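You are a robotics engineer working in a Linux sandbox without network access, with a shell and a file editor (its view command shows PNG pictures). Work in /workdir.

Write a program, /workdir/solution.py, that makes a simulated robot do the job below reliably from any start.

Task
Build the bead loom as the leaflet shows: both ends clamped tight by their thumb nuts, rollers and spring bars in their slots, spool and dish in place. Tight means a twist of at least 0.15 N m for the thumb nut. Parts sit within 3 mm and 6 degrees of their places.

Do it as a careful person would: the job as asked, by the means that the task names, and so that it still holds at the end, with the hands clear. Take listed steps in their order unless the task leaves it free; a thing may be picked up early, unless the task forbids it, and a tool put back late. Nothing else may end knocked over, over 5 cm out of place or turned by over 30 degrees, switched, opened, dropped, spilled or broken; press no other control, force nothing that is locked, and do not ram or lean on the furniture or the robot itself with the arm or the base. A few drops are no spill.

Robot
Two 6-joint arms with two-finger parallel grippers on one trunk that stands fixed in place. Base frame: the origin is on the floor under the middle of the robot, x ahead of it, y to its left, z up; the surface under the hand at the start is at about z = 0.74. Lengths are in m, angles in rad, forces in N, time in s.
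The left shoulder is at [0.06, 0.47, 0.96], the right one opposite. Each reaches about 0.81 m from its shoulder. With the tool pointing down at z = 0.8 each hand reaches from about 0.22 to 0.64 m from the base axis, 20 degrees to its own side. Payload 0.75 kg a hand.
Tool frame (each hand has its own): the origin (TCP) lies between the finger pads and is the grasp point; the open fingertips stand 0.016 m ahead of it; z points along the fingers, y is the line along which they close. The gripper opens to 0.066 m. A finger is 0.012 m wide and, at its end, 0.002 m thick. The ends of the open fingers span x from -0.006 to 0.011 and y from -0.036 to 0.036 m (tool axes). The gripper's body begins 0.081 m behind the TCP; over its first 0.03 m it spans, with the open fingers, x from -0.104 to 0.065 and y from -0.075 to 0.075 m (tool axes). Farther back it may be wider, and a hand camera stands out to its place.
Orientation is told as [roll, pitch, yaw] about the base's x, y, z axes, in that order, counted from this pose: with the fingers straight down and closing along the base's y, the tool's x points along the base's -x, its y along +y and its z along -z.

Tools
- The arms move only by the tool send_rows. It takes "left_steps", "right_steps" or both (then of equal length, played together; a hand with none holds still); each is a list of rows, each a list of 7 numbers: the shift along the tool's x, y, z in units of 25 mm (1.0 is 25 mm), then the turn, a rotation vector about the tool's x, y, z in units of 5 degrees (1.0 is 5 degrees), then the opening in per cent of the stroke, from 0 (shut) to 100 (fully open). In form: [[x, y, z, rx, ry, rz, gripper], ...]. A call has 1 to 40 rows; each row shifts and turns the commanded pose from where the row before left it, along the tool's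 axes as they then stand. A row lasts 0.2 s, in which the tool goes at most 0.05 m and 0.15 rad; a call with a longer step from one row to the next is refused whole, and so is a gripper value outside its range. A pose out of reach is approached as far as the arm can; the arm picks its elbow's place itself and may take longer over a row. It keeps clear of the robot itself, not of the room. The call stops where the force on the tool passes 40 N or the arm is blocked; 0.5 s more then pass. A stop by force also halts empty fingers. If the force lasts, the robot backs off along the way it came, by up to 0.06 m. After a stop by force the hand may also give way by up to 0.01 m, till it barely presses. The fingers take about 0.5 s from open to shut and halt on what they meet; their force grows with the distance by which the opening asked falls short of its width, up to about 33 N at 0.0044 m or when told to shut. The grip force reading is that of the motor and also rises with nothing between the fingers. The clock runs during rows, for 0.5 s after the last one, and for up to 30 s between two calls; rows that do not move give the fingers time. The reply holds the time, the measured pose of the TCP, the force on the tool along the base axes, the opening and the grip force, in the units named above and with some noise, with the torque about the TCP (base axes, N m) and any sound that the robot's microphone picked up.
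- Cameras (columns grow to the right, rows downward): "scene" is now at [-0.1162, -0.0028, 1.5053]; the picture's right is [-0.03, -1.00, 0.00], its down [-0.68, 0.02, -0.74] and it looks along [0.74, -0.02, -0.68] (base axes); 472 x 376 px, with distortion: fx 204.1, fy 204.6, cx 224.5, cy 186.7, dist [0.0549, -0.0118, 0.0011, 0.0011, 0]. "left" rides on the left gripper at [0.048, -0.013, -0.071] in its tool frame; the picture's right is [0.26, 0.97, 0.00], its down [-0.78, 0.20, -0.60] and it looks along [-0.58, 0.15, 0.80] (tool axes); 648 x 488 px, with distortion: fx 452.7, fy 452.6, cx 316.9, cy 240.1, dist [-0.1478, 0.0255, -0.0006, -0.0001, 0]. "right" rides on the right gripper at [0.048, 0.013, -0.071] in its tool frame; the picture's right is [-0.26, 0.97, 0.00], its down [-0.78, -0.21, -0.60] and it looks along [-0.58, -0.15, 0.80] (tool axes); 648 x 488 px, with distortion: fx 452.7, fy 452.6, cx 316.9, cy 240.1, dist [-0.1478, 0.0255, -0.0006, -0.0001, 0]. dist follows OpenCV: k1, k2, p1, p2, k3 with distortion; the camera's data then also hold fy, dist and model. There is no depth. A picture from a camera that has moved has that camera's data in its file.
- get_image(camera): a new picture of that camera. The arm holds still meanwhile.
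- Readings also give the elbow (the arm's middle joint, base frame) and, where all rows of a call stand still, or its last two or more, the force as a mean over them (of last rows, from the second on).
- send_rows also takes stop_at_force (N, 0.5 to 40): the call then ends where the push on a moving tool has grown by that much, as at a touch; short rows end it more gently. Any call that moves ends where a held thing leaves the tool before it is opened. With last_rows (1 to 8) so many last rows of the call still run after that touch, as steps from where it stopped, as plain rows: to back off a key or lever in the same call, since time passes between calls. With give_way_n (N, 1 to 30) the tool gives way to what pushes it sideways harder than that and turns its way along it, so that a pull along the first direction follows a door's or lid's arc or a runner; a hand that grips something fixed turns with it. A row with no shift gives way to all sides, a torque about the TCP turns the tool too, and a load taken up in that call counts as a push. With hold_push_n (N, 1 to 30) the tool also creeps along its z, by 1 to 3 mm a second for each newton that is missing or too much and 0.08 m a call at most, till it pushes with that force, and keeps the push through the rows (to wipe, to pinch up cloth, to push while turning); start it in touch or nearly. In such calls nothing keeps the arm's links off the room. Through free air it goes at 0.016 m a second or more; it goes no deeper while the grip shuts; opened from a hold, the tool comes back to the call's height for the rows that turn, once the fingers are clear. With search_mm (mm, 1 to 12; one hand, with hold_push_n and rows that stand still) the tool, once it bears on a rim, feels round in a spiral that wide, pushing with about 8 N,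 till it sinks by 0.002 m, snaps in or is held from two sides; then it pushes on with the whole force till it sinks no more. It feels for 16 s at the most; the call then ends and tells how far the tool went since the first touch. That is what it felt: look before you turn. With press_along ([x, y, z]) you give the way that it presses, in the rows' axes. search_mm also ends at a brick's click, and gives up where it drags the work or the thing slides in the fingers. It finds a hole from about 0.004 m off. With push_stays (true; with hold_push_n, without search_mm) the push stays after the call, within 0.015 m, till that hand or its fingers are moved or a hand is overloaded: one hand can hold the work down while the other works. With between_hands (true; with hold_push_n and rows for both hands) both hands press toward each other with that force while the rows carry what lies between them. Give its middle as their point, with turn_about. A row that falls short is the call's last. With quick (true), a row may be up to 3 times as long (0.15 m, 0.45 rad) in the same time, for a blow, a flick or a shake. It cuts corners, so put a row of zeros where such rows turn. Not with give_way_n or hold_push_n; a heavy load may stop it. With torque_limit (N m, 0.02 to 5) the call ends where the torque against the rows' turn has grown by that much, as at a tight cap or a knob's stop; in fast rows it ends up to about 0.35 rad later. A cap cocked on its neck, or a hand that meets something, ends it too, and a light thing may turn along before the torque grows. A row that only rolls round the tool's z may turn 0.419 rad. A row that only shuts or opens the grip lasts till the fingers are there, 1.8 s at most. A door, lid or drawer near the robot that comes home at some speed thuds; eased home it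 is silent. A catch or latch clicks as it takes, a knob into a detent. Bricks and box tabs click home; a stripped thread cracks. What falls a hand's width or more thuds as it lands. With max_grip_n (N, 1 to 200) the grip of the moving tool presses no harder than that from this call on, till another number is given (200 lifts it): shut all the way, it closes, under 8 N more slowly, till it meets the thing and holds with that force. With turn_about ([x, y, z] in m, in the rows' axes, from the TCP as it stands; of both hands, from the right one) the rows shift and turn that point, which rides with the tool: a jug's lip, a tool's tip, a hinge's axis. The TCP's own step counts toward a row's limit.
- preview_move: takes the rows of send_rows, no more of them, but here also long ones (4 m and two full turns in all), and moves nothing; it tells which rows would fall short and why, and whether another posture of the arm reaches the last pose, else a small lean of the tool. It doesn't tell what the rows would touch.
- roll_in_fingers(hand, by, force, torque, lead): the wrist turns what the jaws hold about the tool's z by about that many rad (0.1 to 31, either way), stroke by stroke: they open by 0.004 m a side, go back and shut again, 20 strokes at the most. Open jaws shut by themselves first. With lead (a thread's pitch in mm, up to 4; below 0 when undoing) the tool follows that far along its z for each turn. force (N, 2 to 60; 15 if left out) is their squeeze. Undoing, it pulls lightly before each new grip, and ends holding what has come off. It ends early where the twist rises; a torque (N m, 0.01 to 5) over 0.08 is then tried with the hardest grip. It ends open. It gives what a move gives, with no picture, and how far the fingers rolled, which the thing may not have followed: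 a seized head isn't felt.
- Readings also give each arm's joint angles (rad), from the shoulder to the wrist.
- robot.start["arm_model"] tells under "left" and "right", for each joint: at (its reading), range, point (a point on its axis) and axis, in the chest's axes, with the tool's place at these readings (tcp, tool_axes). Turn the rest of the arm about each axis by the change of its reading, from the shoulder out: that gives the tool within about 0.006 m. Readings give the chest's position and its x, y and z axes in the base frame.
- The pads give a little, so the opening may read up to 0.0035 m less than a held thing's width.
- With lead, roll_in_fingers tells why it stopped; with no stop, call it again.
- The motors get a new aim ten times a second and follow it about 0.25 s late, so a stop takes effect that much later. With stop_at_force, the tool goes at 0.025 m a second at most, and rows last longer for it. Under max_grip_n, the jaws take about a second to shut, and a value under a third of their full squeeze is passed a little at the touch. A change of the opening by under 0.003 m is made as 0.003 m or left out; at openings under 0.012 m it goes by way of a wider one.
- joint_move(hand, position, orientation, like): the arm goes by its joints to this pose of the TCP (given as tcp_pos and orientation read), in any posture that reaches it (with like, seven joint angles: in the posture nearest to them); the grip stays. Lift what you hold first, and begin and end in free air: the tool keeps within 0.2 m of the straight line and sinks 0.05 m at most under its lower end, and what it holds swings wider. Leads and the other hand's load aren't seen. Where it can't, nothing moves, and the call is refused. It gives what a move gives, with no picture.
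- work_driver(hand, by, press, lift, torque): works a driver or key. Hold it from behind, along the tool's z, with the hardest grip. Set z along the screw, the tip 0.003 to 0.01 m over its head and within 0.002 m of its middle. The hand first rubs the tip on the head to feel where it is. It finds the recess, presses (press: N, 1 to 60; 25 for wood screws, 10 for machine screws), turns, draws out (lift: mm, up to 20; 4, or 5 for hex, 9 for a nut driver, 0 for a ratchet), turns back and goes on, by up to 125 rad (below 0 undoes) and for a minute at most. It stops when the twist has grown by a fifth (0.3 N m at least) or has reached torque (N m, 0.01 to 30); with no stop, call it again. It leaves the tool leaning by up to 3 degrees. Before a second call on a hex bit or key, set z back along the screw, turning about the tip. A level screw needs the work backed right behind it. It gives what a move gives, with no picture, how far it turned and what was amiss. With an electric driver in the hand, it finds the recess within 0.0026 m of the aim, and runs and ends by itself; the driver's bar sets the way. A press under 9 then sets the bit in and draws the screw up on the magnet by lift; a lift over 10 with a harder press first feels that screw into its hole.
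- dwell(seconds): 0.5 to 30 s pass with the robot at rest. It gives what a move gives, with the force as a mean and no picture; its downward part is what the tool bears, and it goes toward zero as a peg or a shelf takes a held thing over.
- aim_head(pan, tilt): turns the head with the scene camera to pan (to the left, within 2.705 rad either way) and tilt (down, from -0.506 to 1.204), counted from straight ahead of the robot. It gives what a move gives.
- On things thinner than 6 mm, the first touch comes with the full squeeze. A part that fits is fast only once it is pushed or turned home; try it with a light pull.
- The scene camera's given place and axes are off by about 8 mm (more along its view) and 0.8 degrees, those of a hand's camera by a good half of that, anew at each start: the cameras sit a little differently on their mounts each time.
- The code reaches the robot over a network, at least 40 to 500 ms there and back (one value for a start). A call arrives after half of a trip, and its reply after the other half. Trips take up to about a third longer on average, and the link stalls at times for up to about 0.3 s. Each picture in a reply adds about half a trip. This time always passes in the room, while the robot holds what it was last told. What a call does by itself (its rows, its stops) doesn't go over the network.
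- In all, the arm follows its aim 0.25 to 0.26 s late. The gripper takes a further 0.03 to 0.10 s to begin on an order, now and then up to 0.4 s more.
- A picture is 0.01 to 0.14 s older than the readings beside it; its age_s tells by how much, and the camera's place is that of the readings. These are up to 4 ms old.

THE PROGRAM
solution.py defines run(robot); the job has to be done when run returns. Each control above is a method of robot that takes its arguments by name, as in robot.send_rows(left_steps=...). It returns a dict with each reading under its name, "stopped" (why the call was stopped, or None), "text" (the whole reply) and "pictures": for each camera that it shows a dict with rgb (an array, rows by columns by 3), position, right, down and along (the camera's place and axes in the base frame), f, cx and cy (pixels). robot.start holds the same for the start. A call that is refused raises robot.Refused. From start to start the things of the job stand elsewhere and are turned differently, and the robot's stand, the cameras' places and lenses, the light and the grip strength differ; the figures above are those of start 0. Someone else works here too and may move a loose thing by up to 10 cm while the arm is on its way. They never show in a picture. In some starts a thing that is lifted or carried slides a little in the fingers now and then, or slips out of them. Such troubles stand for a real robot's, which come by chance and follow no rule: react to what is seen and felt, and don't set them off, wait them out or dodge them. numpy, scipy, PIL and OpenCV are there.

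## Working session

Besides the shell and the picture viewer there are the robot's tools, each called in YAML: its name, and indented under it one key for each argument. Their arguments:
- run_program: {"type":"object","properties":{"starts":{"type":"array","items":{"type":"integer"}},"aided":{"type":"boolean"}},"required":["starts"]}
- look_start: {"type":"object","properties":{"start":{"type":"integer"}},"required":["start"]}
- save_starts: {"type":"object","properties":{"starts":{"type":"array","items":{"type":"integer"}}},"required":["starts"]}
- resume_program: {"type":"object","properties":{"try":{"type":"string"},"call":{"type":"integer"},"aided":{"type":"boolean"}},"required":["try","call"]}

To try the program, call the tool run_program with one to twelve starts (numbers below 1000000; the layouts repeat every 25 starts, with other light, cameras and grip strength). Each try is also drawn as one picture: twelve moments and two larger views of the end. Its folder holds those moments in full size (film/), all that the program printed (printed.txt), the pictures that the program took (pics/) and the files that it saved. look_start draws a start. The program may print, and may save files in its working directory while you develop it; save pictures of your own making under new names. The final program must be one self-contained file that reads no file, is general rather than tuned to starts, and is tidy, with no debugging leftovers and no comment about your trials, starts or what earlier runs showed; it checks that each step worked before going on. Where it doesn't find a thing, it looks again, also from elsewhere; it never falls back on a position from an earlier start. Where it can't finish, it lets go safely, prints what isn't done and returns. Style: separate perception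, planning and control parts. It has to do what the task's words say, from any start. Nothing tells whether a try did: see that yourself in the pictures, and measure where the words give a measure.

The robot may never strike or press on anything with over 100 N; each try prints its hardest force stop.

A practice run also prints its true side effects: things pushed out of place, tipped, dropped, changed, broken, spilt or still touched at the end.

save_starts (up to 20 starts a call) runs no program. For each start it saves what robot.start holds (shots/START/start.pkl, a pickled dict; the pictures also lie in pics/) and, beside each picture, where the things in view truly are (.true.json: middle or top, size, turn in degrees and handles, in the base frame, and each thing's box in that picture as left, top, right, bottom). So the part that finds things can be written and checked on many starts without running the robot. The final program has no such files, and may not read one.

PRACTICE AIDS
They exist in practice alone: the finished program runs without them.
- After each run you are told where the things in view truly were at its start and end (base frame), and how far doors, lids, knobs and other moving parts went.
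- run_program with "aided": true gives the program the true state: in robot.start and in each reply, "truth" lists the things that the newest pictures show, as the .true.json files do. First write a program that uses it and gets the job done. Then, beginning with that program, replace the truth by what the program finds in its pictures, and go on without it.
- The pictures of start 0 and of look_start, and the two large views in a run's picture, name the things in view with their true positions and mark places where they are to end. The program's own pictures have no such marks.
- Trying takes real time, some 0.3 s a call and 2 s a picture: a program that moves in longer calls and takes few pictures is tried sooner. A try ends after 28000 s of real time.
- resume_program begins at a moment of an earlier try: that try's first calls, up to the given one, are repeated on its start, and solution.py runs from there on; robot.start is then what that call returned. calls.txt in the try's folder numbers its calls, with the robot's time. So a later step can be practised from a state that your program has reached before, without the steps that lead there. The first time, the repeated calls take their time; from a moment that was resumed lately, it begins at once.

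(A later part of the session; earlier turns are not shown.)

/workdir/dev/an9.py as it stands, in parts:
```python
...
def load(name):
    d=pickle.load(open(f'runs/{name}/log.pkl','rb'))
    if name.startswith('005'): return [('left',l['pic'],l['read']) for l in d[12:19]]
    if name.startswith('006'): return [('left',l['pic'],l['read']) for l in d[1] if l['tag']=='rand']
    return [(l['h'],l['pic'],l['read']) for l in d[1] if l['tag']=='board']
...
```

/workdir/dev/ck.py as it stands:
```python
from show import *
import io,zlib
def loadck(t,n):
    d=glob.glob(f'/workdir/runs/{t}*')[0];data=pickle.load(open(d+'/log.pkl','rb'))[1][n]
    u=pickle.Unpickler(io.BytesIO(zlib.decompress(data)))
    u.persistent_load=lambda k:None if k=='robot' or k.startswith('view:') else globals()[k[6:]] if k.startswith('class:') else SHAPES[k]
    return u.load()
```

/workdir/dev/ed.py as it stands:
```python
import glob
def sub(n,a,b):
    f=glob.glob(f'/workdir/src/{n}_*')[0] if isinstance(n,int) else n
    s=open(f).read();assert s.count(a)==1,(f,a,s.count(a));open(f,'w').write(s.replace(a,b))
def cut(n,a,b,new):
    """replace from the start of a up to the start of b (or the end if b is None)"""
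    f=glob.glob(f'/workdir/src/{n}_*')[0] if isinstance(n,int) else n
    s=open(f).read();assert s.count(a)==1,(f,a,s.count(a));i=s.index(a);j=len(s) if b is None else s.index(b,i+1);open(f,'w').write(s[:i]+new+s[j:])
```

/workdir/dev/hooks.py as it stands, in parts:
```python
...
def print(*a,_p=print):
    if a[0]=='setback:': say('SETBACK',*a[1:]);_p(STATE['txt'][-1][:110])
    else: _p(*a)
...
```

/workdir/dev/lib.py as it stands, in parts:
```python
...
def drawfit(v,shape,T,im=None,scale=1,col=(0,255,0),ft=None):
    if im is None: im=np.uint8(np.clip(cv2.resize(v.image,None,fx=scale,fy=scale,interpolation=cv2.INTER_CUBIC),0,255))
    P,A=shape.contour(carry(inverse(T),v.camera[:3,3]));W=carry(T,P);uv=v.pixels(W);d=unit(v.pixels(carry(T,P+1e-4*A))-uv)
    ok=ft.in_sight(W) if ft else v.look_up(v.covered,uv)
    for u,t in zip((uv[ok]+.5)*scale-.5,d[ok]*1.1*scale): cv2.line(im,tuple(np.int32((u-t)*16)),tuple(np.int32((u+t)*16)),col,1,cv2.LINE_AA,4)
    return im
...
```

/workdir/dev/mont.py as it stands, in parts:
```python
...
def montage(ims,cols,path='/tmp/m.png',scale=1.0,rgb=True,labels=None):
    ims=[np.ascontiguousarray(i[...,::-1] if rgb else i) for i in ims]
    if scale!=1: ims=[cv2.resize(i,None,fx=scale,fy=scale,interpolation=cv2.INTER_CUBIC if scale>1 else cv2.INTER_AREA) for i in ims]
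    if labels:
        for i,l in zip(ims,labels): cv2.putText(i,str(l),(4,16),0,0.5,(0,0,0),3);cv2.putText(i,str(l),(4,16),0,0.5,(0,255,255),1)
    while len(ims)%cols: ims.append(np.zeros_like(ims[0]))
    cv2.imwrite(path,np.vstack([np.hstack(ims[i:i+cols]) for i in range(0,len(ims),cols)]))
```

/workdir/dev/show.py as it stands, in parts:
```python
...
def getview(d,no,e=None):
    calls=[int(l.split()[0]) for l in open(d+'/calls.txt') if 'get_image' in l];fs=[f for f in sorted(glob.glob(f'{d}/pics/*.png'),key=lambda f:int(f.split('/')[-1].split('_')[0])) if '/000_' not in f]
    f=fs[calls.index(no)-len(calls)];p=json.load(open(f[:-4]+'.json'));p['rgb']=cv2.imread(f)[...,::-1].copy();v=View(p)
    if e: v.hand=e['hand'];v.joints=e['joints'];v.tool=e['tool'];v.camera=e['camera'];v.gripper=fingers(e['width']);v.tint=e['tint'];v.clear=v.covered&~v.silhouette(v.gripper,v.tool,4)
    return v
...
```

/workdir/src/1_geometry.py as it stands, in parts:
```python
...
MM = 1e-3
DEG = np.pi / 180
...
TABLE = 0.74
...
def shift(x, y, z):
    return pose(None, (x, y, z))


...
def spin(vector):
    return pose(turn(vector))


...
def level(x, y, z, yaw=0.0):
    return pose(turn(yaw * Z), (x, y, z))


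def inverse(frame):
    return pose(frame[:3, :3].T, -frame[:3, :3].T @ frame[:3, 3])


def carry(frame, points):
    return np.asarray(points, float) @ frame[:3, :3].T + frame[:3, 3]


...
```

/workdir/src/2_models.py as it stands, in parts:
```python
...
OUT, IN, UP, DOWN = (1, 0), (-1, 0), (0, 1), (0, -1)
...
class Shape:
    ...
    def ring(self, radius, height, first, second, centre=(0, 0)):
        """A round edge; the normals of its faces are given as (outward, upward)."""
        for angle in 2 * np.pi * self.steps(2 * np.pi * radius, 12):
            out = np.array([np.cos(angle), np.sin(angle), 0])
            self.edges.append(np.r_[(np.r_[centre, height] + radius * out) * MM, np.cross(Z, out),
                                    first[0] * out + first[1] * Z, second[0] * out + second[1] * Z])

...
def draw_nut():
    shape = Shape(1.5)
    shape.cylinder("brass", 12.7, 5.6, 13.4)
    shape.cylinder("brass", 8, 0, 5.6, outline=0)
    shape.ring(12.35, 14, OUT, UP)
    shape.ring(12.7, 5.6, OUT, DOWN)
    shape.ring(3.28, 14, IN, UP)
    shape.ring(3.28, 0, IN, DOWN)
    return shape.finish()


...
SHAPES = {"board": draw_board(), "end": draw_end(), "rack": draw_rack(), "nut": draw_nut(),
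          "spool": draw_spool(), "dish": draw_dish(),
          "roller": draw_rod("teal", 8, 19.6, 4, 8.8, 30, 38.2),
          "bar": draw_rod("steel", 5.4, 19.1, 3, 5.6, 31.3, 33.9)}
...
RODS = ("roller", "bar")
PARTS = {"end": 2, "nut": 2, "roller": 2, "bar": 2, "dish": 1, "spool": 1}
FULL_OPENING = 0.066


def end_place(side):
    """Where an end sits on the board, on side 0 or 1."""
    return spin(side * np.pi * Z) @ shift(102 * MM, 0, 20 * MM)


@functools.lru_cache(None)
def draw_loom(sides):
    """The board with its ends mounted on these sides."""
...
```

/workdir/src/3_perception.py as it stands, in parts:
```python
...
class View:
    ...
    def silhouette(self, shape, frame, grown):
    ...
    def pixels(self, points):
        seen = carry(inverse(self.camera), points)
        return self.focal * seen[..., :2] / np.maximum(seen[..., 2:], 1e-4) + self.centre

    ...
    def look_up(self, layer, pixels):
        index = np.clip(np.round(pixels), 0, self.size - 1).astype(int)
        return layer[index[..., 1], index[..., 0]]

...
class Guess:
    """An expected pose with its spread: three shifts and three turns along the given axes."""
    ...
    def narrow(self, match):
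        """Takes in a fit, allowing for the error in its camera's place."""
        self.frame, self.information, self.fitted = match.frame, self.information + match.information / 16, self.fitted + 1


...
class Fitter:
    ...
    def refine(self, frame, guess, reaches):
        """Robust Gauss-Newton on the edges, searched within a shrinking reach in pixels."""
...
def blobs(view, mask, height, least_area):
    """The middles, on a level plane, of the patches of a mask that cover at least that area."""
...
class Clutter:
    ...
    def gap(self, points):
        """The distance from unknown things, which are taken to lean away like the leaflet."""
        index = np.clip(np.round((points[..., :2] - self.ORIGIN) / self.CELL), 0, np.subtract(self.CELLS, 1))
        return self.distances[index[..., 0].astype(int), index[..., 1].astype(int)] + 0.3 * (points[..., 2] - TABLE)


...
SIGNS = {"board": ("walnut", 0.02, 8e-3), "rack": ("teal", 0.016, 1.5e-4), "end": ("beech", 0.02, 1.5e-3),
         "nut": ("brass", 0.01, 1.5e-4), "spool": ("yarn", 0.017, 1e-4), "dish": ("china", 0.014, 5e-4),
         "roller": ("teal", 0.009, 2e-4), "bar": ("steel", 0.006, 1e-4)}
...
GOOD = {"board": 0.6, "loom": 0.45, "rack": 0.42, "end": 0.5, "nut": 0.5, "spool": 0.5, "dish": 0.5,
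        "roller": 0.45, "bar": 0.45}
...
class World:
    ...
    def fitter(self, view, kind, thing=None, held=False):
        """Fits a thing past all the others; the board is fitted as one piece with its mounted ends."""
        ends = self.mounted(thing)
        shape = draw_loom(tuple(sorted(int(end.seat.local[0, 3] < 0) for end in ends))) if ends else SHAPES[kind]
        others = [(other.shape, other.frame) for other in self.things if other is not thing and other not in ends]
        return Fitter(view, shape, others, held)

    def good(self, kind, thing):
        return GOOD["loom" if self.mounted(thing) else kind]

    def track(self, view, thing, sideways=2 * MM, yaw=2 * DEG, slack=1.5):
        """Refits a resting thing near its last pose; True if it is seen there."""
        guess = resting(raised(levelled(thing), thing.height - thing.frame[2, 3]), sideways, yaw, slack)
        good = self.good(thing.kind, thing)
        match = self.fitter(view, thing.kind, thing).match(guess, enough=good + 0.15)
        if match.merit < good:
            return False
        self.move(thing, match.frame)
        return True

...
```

```bash
cd /workdir/dev && cat > drops.py <<'E'
from ck import *
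def drops(run='031'):
    for d in sorted(glob.glob(f'/workdir/runs/{run}_*')):
        t=d.split('/')[-1];L=pickle.load(open(d+'/log.pkl','rb'))[0]
        for e in L:
            if e['tag']=='drop' and e['truth'] and len(e['views'])==5: yield t,d,e
if __name__=='__main__':
    ims=[];lab=[]
    for t,d,e in drops():
        c=e['truth']['centre']
        if e['kind'] in RODS and c[2]>.752 or e['truth']['tilt'] not in(0,90,180):
            v=getview(d,e['views'][2]['no'],e['views'][2]);u=v.pixels(np.array(c)).astype(int)
            im=np.pad(np.uint8(np.clip(v.image,0,255)),((200,200),(200,200),(0,0)))[u[1]+40:u[1]+360,u[0]+20:u[0]+380];ims.append(im);lab.append(f"{t[9:]} {e['kind']} {e['n']}")
    montage(ims,5,labels=lab)
E
python drops.py
```

```text
(no output)
```

View /tmp/m.png

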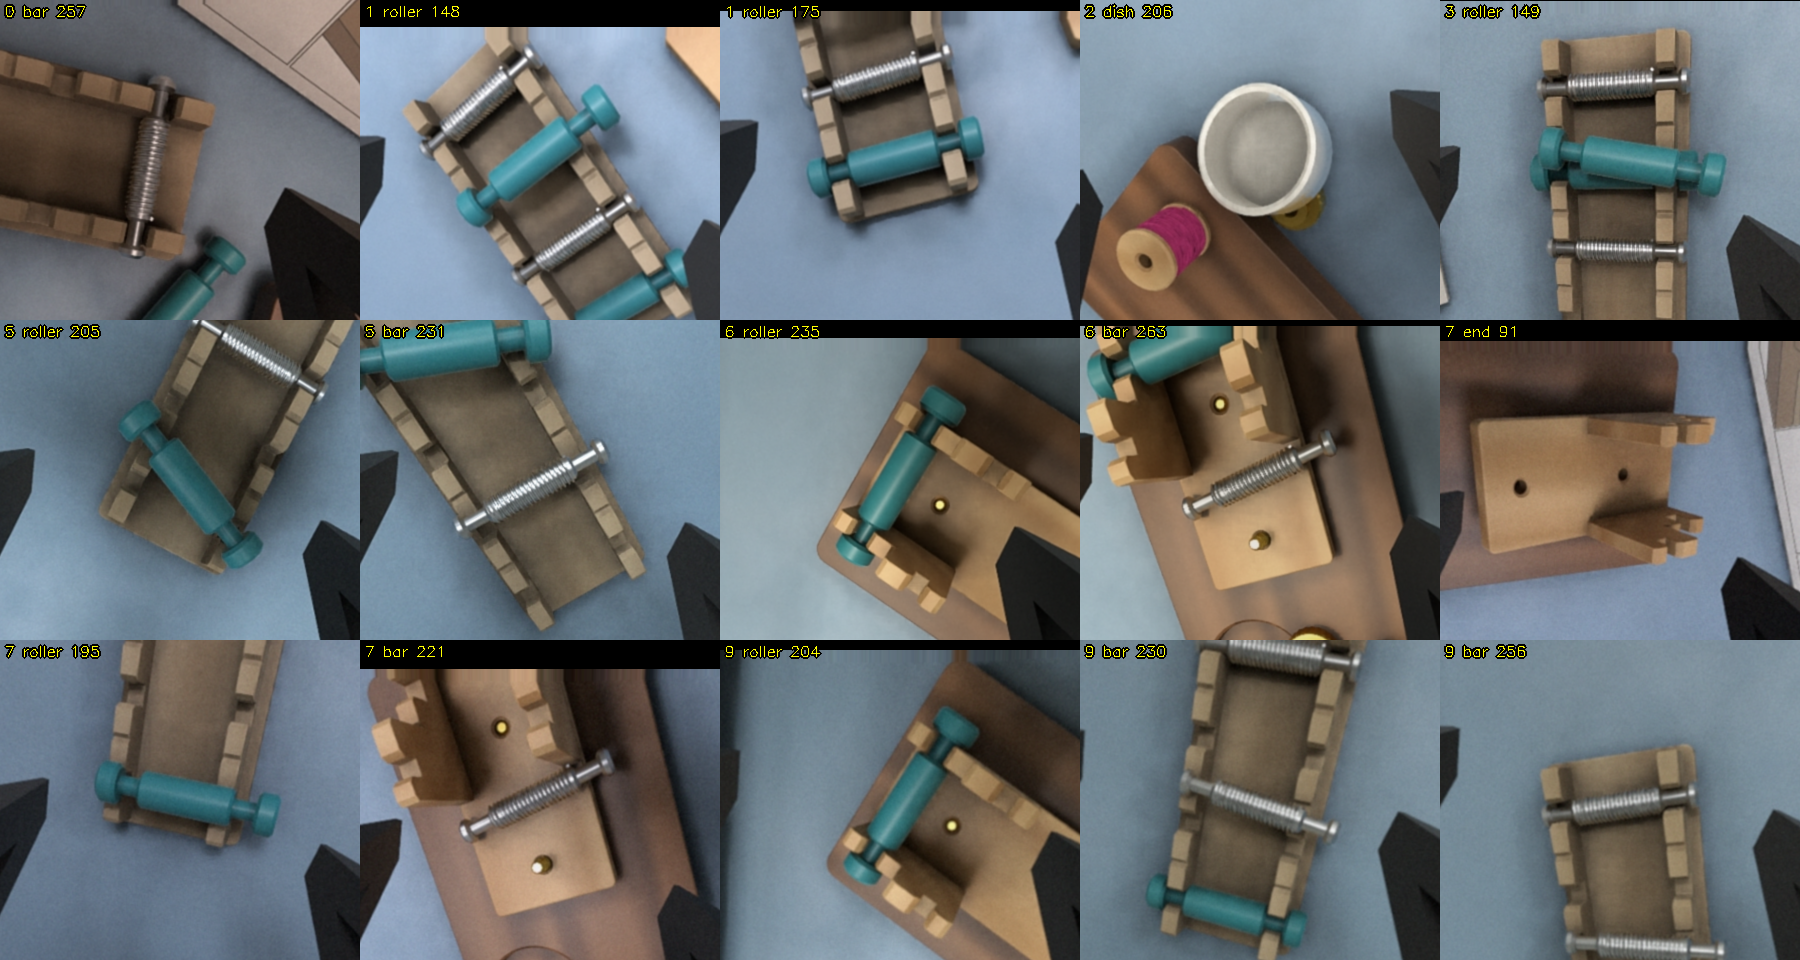

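```bash
cd /workdir/dev && cat > e10.py <<'E'
from ed import *
sub(2,'''    shape.ring(3.28, 0, IN, DOWN)
    return''','''    shape.ring(3.28, 0, IN, DOWN)
    shape.ring(7.7, 0, DOWN, DOWN)
    return''')
sub(2,'''FULL_OPENING = 0.066

''','''FULL_OPENING = 0.066

# The ways in which each kind can lie on something level.
HEADINGS = [spin(angle * DEG * Z) for angle in range(0, 360, 30)]
ON_SIDE = [heading @ spin(np.pi / 2 * Y) for heading in HEADINGS]
UPRIGHT, UPSIDE_DOWN = np.eye(4), spin(np.pi * Y)
LIES = {"end": HEADINGS, "roller": HEADINGS[:6], "bar": HEADINGS[:6], "spool": [UPRIGHT] + ON_SIDE[:6],
        "nut": [UPRIGHT, UPSIDE_DOWN] + ON_SIDE, "dish": [UPRIGHT, UPSIDE_DOWN] + ON_SIDE}

''')
sub(3,'''        good = self.good(thing.kind, thing)
        match = self.fitter(view, thing.kind, thing).match(guess, enough=good + 0.15)''','''        good = GOOD["loom" if thing.kind == "board" else thing.kind]
        match = self.fitter(view, thing.kind, thing).match(guess, enough=good + 0.15)''')
E
python e10.py && cat > an17.py <<'E'
from drops import *
def wgap(w,points):
    return np.min([points[:,2]-TABLE]+[t.shape.gap(carry(inverse(t.frame),points)) for t in w.things],0)
def hints(w,view,kind):
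    paint,height,area=SIGNS[kind]
    mask=(view.paint(paint)>.5)&view.clear
    for t in w.things:
        own=t.shape.paints[0]
        mask&=~(view.silhouette(t.shape,t.frame,5)&(view.paint(own)>=view.paint(paint)))
    rays=[np.linspace(view.camera[:3,3],m,200) for m in blobs(view,mask,TABLE+height,area)]
    return [ray[np.argmax(wgap(w,ray)<height+MM)] for ray in rays]
if __name__=='__main__':
  for t,d,e in drops():
    b=loadck(t,e['n']);w=b.world;c=np.array(e['truth']['centre']);out=[]
    for x in e['views'][:2]:
        v=getview(d,x['no'],x);H=hints(w,v,e['kind']);D=[np.linalg.norm(h-c) for h in H]
        out.append('%s n%d best#%s %s'%('vis' if v.look_up(v.clear,v.pixels(c)) else 'HID',len(H),np.argmin(D) if H else '-',((H[np.argmin(D)]-c)*1e3).round() if H else ''))
    print(t[9:],e['kind'],e['n'],c[2],e['truth']['tilt'],*out,sep=' | ')
E
python an17.py
```

```text
0 | nut | 118 | 0.747 | 0 | vis n2 best#0 [-4.  8.  3.] | vis n1 best#0 [-4.  8.  3.]
0 | nut | 144 | 0.747 | 0 | HID n0 best#-  | vis n1 best#0 [-5.  9.  3.]
0 | bar | 203 | 0.746 | 90 | vis n7 best#3 [-0.  7.  0.] | vis n2 best#0 [-5.  8. -0.]
0 | roller | 230 | 0.749 | 90 | vis n1 best#0 [-8.  8.  3.] | HID n1 best#0 [-27.  10.  11.]
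0 | bar | 257 | 0.755 | 90 | vis n7 best#2 [-15.  -0.  -3.] | HID n6 best#2 [-29.   0.  13.]
0 | spool | 286 | 0.757 | 0 | vis n1 best#0 [-13.  11.  -0.] | vis n1 best#0 [-10.  16.  -0.]
0 | dish | 312 | 0.751 | 0 | vis n2 best#1 [-1.  7.  3.] | vis n1 best#0 [-2.  9.  3.]
1 | nut | 94 | 0.767 | 180 | vis n1 best#0 [ 0. -3.  1.] | vis n2 best#0 [ 1. -3.  2.]
1 | nut | 121 | 0.747 | 180 | vis n1 best#0 [-1. -3.  3.] | vis n1 best#0 [ 0. -2.  3.]
1 | roller | 148 | 0.769 | 92 | vis n1 best#0 [-4. -3.  5.] | vis n1 best#0 [  8.  -2. -14.]
1 | roller | 175 | 0.756 | 90 | vis n3 best#0 [ 2. -2. -1.] | vis n2 best#0 [ 4. -3. -1.]
1 | spool | 202 | 0.754 | 90 | vis n3 best#0 [ 2. -2.  3.] | vis n3 best#0 [ 1. -2.  3.]
1 | dish | 230 | 0.751 | 0 | vis n2 best#1 [ 3. -4.  3.] | vis n2 best#1 [ 2. -5.  3.]
2 | nut | 123 | 0.747 | 180 | vis n1 best#0 [-2. -4.  3.] | vis n2 best#0 [-4. -2.  3.]
2 | nut | 151 | 0.747 | 0 | vis n1 best#0 [-1. -5.  3.] | vis n1 best#0 [-1. -6.  3.]
2 | spool | 179 | 0.777 | 0 | vis n2 best#0 [-9. -5. -1.] | HID n0 best#- 
2 | dish | 206 | 0.759 | 21 | vis n2 best#1 [ 5. -5. -5.] | HID n1 best#0 [147. 190.  -5.]
3 | nut | 95 | 0.747 | 180 | vis n1 best#0 [-4.  1.  3.] | vis n1 best#0 [-4.  2.  3.]
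3 | nut | 122 | 0.747 | 0 | vis n1 best#0 [-2.  0.  3.] | vis n2 best#0 [-1. -0.  3.]
3 | roller | 149 | 0.772 | 92 | vis n0 best#-  | vis n0 best#- 
3 | spool | 176 | 0.754 | 90 | vis n1 best#0 [-3. -4.  3.] | HID n0 best#- 
5 | nut | 97 | 0.747 | 0 | vis n2 best#0 [ 2. -2.  3.] | vis n1 best#0 [ 64. 139.  45.]
5 | nut | 125 | 0.747 | 180 | vis n1 best#0 [ 61. 269.  37.] | vis n0 best#- 
5 | bar | 179 | 0.746 | 90 | vis n3 best#1 [ 6. -5.  0.] | vis n3 best#1 [ 0. -3. -0.]
5 | roller | 205 | 0.772 | 92 | vis n1 best#0 [ 16.  -5. -17.] | HID n1 best#0 [ 16. -16.   1.]
5 | bar | 231 | 0.77 | 89 | vis n4 best#1 [ 15.   0. -17.] | vis n2 best#1 [ 10.  -1. -17.]
5 | spool | 259 | 0.757 | 0 | vis n2 best#0 [-7. -7.  0.] | HID n1 best#0 [-8.  3.  0.]
5 | dish | 287 | 0.751 | 0 | vis n2 best#1 [ 5. -4.  3.] | vis n2 best#1 [ 5. -4.  3.]
6 | end | 100 | 0.771 | 0 | vis n1 best#0 [ -2.  -3. -11.] | vis n1 best#0 [ -2.  -1. -11.]
6 | nut | 178 | 0.767 | 180 | vis n1 best#0 [-4. -3.  3.] | vis n1 best#0 [-3. -2.  2.]
6 | nut | 206 | 0.747 | 0 | vis n1 best#0 [-1. -2.  3.] | vis n1 best#0 [-1. -2.  3.]
6 | roller | 235 | 0.79 | 90 | vis n2 best#0 [ -1. -11. -13.] | vis n1 best#0 [ 7.  6. 35.]
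6 | bar | 263 | 0.776 | 90 | vis n4 best#0 [ -4. -14.  -1.] | vis n2 best#0 [-1. -0. -1.]
6 | bar | 292 | 0.746 | 90 | vis n4 best#1 [-2. -1.  0.] | vis n2 best#1 [-1.  0.  0.]
6 | spool | 321 | 0.777 | 180 | vis n2 best#0 [-6. 15.  9.] | vis n1 best#0 [ 3. 13.  8.]
6 | dish | 351 | 0.751 | 0 | vis n2 best#1 [ 2. -4.  3.] | vis n2 best#1 [ 1. -3.  3.]
7 | end | 91 | 0.804 | 13 | vis n1 best#0 [-14.   1. -15.] | vis n1 best#0 [ -8.   2. -15.]
7 | roller | 139 | 0.749 | 90 | vis n1 best#0 [-6. -0. -0.] | HID n1 best#0 [-25.  14.  -0.]
7 | bar | 169 | 0.746 | 90 | vis n5 best#1 [-10.   2.  18.] | vis n2 best#1 [-3.  0. 13.]
7 | roller | 195 | 0.769 | 92 | vis n3 best#0 [-6. -3.  3.] | vis n2 best#0 [-6. -2.  3.]
7 | bar | 221 | 0.776 | 90 | vis n3 best#0 [ -5. -15.  -1.] | vis n1 best#0 [-2. -1. -1.]
7 | spool | 248 | 0.757 | 180 | HID n1 best#0 [322. 342.  -0.] | HID n0 best#- 
7 | dish | 274 | 0.751 | 0 | vis n3 best#1 [-1. -4.  3.] | vis n2 best#1 [-1. -2.  3.]
9 | end | 95 | 0.771 | 0 | vis n1 best#0 [ -2.   1. -11.] | vis n1 best#0 [  3.   3. -11.]
9 | nut | 149 | 0.747 | 180 | vis n1 best#0 [ 2. -0.  3.] | vis n1 best#0 [-0.  3.  3.]
9 | nut | 175 | 0.747 | 0 | HID n0 best#-  | vis n1 best#0 [-1.  2.  3.]
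9 | roller | 204 | 0.79 | 90 | vis n3 best#0 [ -2.  -7. -11.] | vis n1 best#0 [14. 12. 36.]
9 | bar | 230 | 0.77 | 89 | vis n2 best#1 [ 13.   8. -20.] | vis n2 best#1 [ 10.   6. -19.]
9 | bar | 256 | 0.755 | 90 | vis n5 best#1 [ 0.  2. -3.] | vis n4 best#1 [ 0.  0. -3.]
9 | spool | 289 | 0.754 | 90 | HID n0 best#-  | vis n1 best#0 [7. 2. 3.]
9 | dish | 315 | 0.751 | 0 | vis n2 best#1 [4. 1. 3.] | vis n2 best#1 [7. 1. 3.]
```

```bash
cd /workdir/dev && cat > an18.py <<'E'
from an17 import *
def locate(w,views,kind,point,spread,tries=2):
    fitters=[w.fitter(v,kind) for v in views]
    guesses=[Guess(shift(*point)@lie@shift(*-SHAPES[kind].middle),spread,12*DEG) for lie in LIES[kind]]
    starts=[(f.match(g,tries=tries),f) for g in guesses for f in fitters]
    res=[]
    for start,first in sorted(starts,key=lambda p:-p[0].merit)[:8]:
        guess=Guess(start.frame,5*MM,8*DEG)
        for f in [first]+[f for f in fitters if f is not first]:
            m=f.refine(guess.frame,guess,(13,9,6,4,3,2))
            if m.merit>GOOD[kind]: guess.narrow(m)
        ms=[f.refine(guess.frame,Guess(guess.frame,MM,2*DEG),(4,3,2)).merit for f in fitters]
        res.append((np.mean(ms),ms,guess.frame))
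    return sorted(res,key=lambda r:-r[0])
def tilt(kind,T): return np.degrees(np.arccos(np.clip(T[2,:3]@SHAPES[kind].axis,-1,1)))
if __name__=='__main__':
  kinds=sys.argv[1].split(',')
  for t,d,e in drops():
    if e['kind'] not in kinds: continue
    b=loadck(t,e['n']);w=b.world;c=np.array(e['truth']['centre']);k=e['kind'];V=[getview(d,x['no'],x) for x in e['views']];out=[];p=None
    t0=time.time()
    for v in V[:2]:
        H=hints(w,v,k)[:4];o=[]
        for h in H:
            r=locate(w,[v],k,h,10*MM)[0];m=carry(r[2],SHAPES[k].middle);ok=np.linalg.norm(m-c)<.04
            o.append(('%.2f' if ok else '(%.2f)')%r[0])
            if ok and r[0]>.4 and p is None: p=m
        out.append(' '.join(o))
        if p is not None: break
    t1=time.time()
    if p is None: p=c+.008;out.append('NOHINT')
    R=locate(w,V[2:],k,p,8*MM);r=R[0];other=[x for x in R if abs(tilt(k,x[2])-tilt(k,r[2]))>25 and abs(tilt(k,x[2])+tilt(k,r[2])-180)>25*(k not in('nut','dish'))]
    print(t[9:],k,e['n'],e['truth']['tilt'],*out,'p',((p-c)*1e3).round(),'=>',np.array(r[1]),((carry(r[2],SHAPES[k].middle)-c)*1e3).round(1),'tilt %.0f'%tilt(k,r[2]),'2nd %.2f'%other[0][0] if other else '','%.0f+%.0fs'%(t1-t0,time.time()-t1),flush=True)
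E
(OMP_NUM_THREADS=1 timeout 550 python an18.py nut,end > /tmp/o1 2>&1 &  OMP_NUM_THREADS=1 timeout 550 python an18.py roller,bar,spool,dish > /tmp/o2 2>&1; wait); cat /tmp/o1 /tmp/o2
```

```text
0 nut 118 0 0.86 (0.32) p [-2.  8. -5.] => [0.75 0.85 0.86] [-4.6  7.8 -1.1] tilt 4  5+7s
0 nut 144 0  0.82 p [-4.  9. -3.] => [0.78 0.74 0.89] [-4.9  9.5 -2. ] tilt 4  2+6s
1 nut 94 180 0.90 p [ 4. -3. -3.] => [0.8  0.86 0.74] [ 1.4 -2.7  0.4] tilt 179 2nd 0.76 2+7s
1 nut 121 180 0.85 p [ 4. -3. -6.] => [0.8  0.72 0.78] [-0.  -3.   0.9] tilt 178 2nd 0.63 2+7s
2 nut 123 180 0.89 p [ 2. -3. -5.] => [0.79 0.72 0.89] [-0.8 -4.  -6.1] tilt 6 2nd 0.78 2+6s
2 nut 151 0 0.93 p [ 1. -5. -6.] => [0.77 0.95 0.82] [-1.7 -4.9  0.1] tilt 4  2+6s
3 nut 95 180 0.87 p [ 1. -2. -5.] => [0.85 0.76 0.76] [-2.2 -0.   0.6] tilt 179 2nd 0.69 2+6s
3 nut 122 0 0.93 p [-0.  0. -5.] => [0.68 0.8  0.88] [-2.3  0.4  0.2] tilt 2  2+6s
5 nut 97 0 0.72 (0.74) p [ 0. -1. -3.] => [0.75 0.82 0.74] [ 2.1 -1.4  0.5] tilt 2  5+6s
5 nut 125 180 (0.21)  NOHINT p [8. 8. 8.] => [0.69 0.19 0.68] [ 1.  -2.3 -6.3] tilt 1 2nd 0.51 2+6s
6 end 100 0 0.88 p [-2. -2. -0.] => [0.8  0.86 0.88] [-2.  -1.9  0.7] tilt 0  6+17s
6 nut 178 180 0.89 p [-2. -1. -0.] => [0.83 0.21 0.52] [  0.5  -3.8 -11.8] tilt 17 2nd 0.40 1+6s
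6 nut 206 0 0.92 p [-0. -2. -3.] => [0.83 0.8  0.94] [-0.3 -1.6 -1.9] tilt 1  2+6s
7 end 91 13 0.78 p [-4. -2.  0.] => [0.77 0.81 0.85] [-3.2 -1.9  0.1] tilt 13  5+18s
9 end 95 0 0.87 p [ 3. -0. -0.] => [0.77 0.88 0.87] [ 3.1 -0.2  0.5] tilt 0  4+14s
9 nut 149 180 0.83 p [ 4.  1. -4.] => [0.8  0.85 0.83] [ 2.7  0.8 -1.6] tilt 178 2nd 0.78 2+6s
9 nut 175 0  0.82 p [ 6. -4.  4.] => [0.92 0.76 0.71] [ 2.9  0.1 -1. ] tilt 1 2nd 0.56 2+5s
0 bar 203 90 (0.34) (0.51) (0.29) 0.58 p [-10.   9.   0.] => [0.71 0.77 0.63] [-9.5  6.9 -2.3] tilt 88  6+5s
0 roller 230 90 0.70 p [-10.   9.   2.] => [0.69 0.72 0.7 ] [-10.    7.7  -1.9] tilt 86  1+6s
0 bar 257 90 (0.35) (0.40) 0.74 (0.55) p [-11.  10.   2.] => [0.63 0.72 0.73] [-10.5   9.1  -1.3] tilt 88  5+6s
0 spool 286 0 0.82 p [ 3.  8. -7.] => [0.96 1.   0.46] [ 1.3 11.  -1.6] tilt 16  1+5s
0 dish 312 0 (0.58) 0.78 p [-6.  9.  4.] => [0.92 0.86 0.87] [-4.   8.7  0.3] tilt 1 2nd 0.84 5+7s
1 roller 148 92 0.93 p [ 7. -2. -7.] => [0.78 0.8  0.66] [ 1.6 -2.2  0.2] tilt 86  1+6s
1 roller 175 90 0.85 (0.77) (0.83) p [ 4. -2. -4.] => [0.67 0.83 0.77] [ 1.9 -2.  -0.6] tilt 88  5+5s
1 spool 202 90 0.70 (0.27) (0.24) p [ 2. -4. -2.] => [0.76 0.78 0.76] [ 1.2 -4.1 -1. ] tilt 91 2nd 0.38 4+5s
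1 dish 230 0 (0.46) 0.87 p [-0. -3.  1.] => [1.   0.96 0.92] [ 0.1 -3.3  0.9] tilt 179 2nd 0.96 4+7s
2 spool 179 0 0.86 (0.22) p [ 2. -5. -3.] => [0.79 0.81 0.85] [ 0.2 -4.9  0.7] tilt 177 2nd 0.21 3+4s
2 dish 206 21 (0.46) 0.95 p [-0. -5.  0.] => [0.98 0.99 0.97] [-0.6 -4.4 -0.4] tilt 21 2nd 0.97 5+8s
3 roller 149 92   NOHINT p [8. 8. 8.] => [0.76 0.8  0.75] [-3.7  1.3 -1.1] tilt 95  0+7s
3 spool 176 90 0.80 p [-2.  0.  1.] => [0.75 0.65 0.72] [-1.8  0.6  0.6] tilt 88 2nd 0.21 1+5s
5 bar 179 90 (0.26) 0.73 (0.32) p [  9. -10. -14.] => [0.67 0.51 0.68] [ 5.5 -0.8 -8.4] tilt 88 2nd 0.37 4+5s
5 roller 205 92 0.79 p [ 7. -3. -3.] => [0.73 0.72 0.7 ] [ 5.  -2.1 -0.8] tilt 93  1+5s
5 bar 231 89 (0.49) 0.77 (0.51) (0.30) p [10. -1. -7.] => [0.68 0.78 0.75] [ 7.1 -1.8 -2.9] tilt 90  5+5s
5 spool 259 0 0.91 (0.22) p [ 6. -1. -4.] => [0.74 0.7  0.78] [ 3.3 -2.2  0.7] tilt 4 2nd 0.16 3+5s
5 dish 287 0 (0.54) 0.76 p [ 2. -4.  3.] => [0.93 0.88 0.9 ] [ 3.  -3.4 -0.3] tilt 1 2nd 0.86 3+6s
6 roller 235 90 0.77 0.46 p [-1. -1. -1.] => [0.8  0.72 0.7 ] [-1.2 -0.7  0.4] tilt 92  3+4s
6 bar 263 90 0.53 (0.37) 0.26 0.55 p [-1. -5. -9.] => [0.57 0.5  0.34] [-2.1 -0.5  1.8] tilt 89  4+4s
6 bar 292 90 (0.52) 0.67 (0.39) (0.35) p [  3.  -2. -10.] => [0.77 0.75 0.71] [-2.3 -0.8  0.5] tilt 89  4+4s
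6 spool 321 180 0.68 (0.23) p [-2. -0.  2.] => [0.88 0.75 0.8 ] [-1.6 -1.4 -0.4] tilt 2 2nd 0.14 3+4s
6 dish 351 0 (0.62) 0.86 p [-3. -0.  6.] => [0.94 0.92 0.94] [-1.  -2.   0.6] tilt 1 2nd 0.92 3+6s
7 roller 139 90 0.82 p [-1. -3. -5.] => [0.71 0.75 0.65] [-3.4 -1.5  0.1] tilt 89  1+3s
7 bar 169 90 (0.47) 0.69 (0.39) (0.33) p [-0. -9. 18.] => [0.57 0.78 0.59] [-2.9 -2.5 -1.8] tilt 92  4+4s
7 roller 195 92 0.89 (0.75) (0.76) p [ 1.  1. -6.] => [0.8  0.81 0.72] [-2.7 -1.1 -0.5] tilt 87  3+3s
7 bar 221 90 0.47 0.23 0.46 p [-3. -1.  4.] => [0.53 0.46 0.29] [-2.6 -1.5  0.6] tilt 90 2nd 0.24 3+3s
7 spool 248 180 (0.35)  NOHINT p [8. 8. 8.] => [0.92 0.82 0.78] [-3.7 -2.2  1.3] tilt 3 2nd 0.20 1+3s
7 dish 274 0 (0.58) 0.85 (0.90) p [-5. -2.  2.] => [0.98 0.93 0.92] [-3.5 -2.4  0.1] tilt 1 2nd 0.94 5+5s
9 roller 204 90 0.71 0.71 0.40 p [ 1. -7. -7.] => [0.65 0.7  0.66] [ 2.3  0.1 -0.5] tilt 88  4+5s
9 bar 230 89 (0.31) 0.66 p [  8.   9. -18.] => [0.3  0.2  0.81] [ 16.5  -0.7 -19.5] tilt 115  2+4s
9 bar 256 90 (0.11) 0.64 (0.33) (0.72) p [0. 1. 2.] => [0.66 0.6  0.78] [1.9 1.9 0.1] tilt 90 2nd 0.37 4+5s
9 spool 289 90  0.73 p [ 4.  1. -1.] => [0.75 0.73 0.68] [3.3 1.2 0.9] tilt 85 2nd 0.22 1+3s
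9 dish 315 0 (0.51) 0.69 p [5. 1. 1.] => [0.9  0.97 0.97] [3.5 0.4 0.7] tilt 1 2nd 0.93 3+5s
```

```bash
cd /workdir/dev && cat > an19.py <<'E'
from an18 import *
want=[a.split(':') for a in sys.argv[1:]];ims=[];lab=[]
for t,d,e in drops():
    if [t[9:],str(e['n'])] not in want: continue
    b=loadck(t,e['n']);w=b.world;c=np.array(e['truth']['centre']);k=e['kind'];V=[getview(d,x['no'],x) for x in e['views']]
    r=locate(w,V[2:],k,c,8*MM)[0]
    for v in V:
        f=w.fitter(v,k);m=f.refine(r[2],Guess(r[2],MM,2*DEG),(4,3,2));im=drawfit(v,SHAPES[k],m.frame,None,2,ft=f);u=(v.pixels(c)*2).astype(int)
        ims.append(np.pad(im,((300,300),(300,300),(0,0)))[u[1]+100:u[1]+500,u[0]+100:u[0]+500]);lab.append(f"{t[9:]} {e['n']} e{m.edges:.2f} p{m.paint:.2f} s{m.sight:.2f}")
montage(ims,5,labels=lab)
E
python an19.py 7:221 9:230 5:125 6:178 5:179
```

```text
(no output)
```

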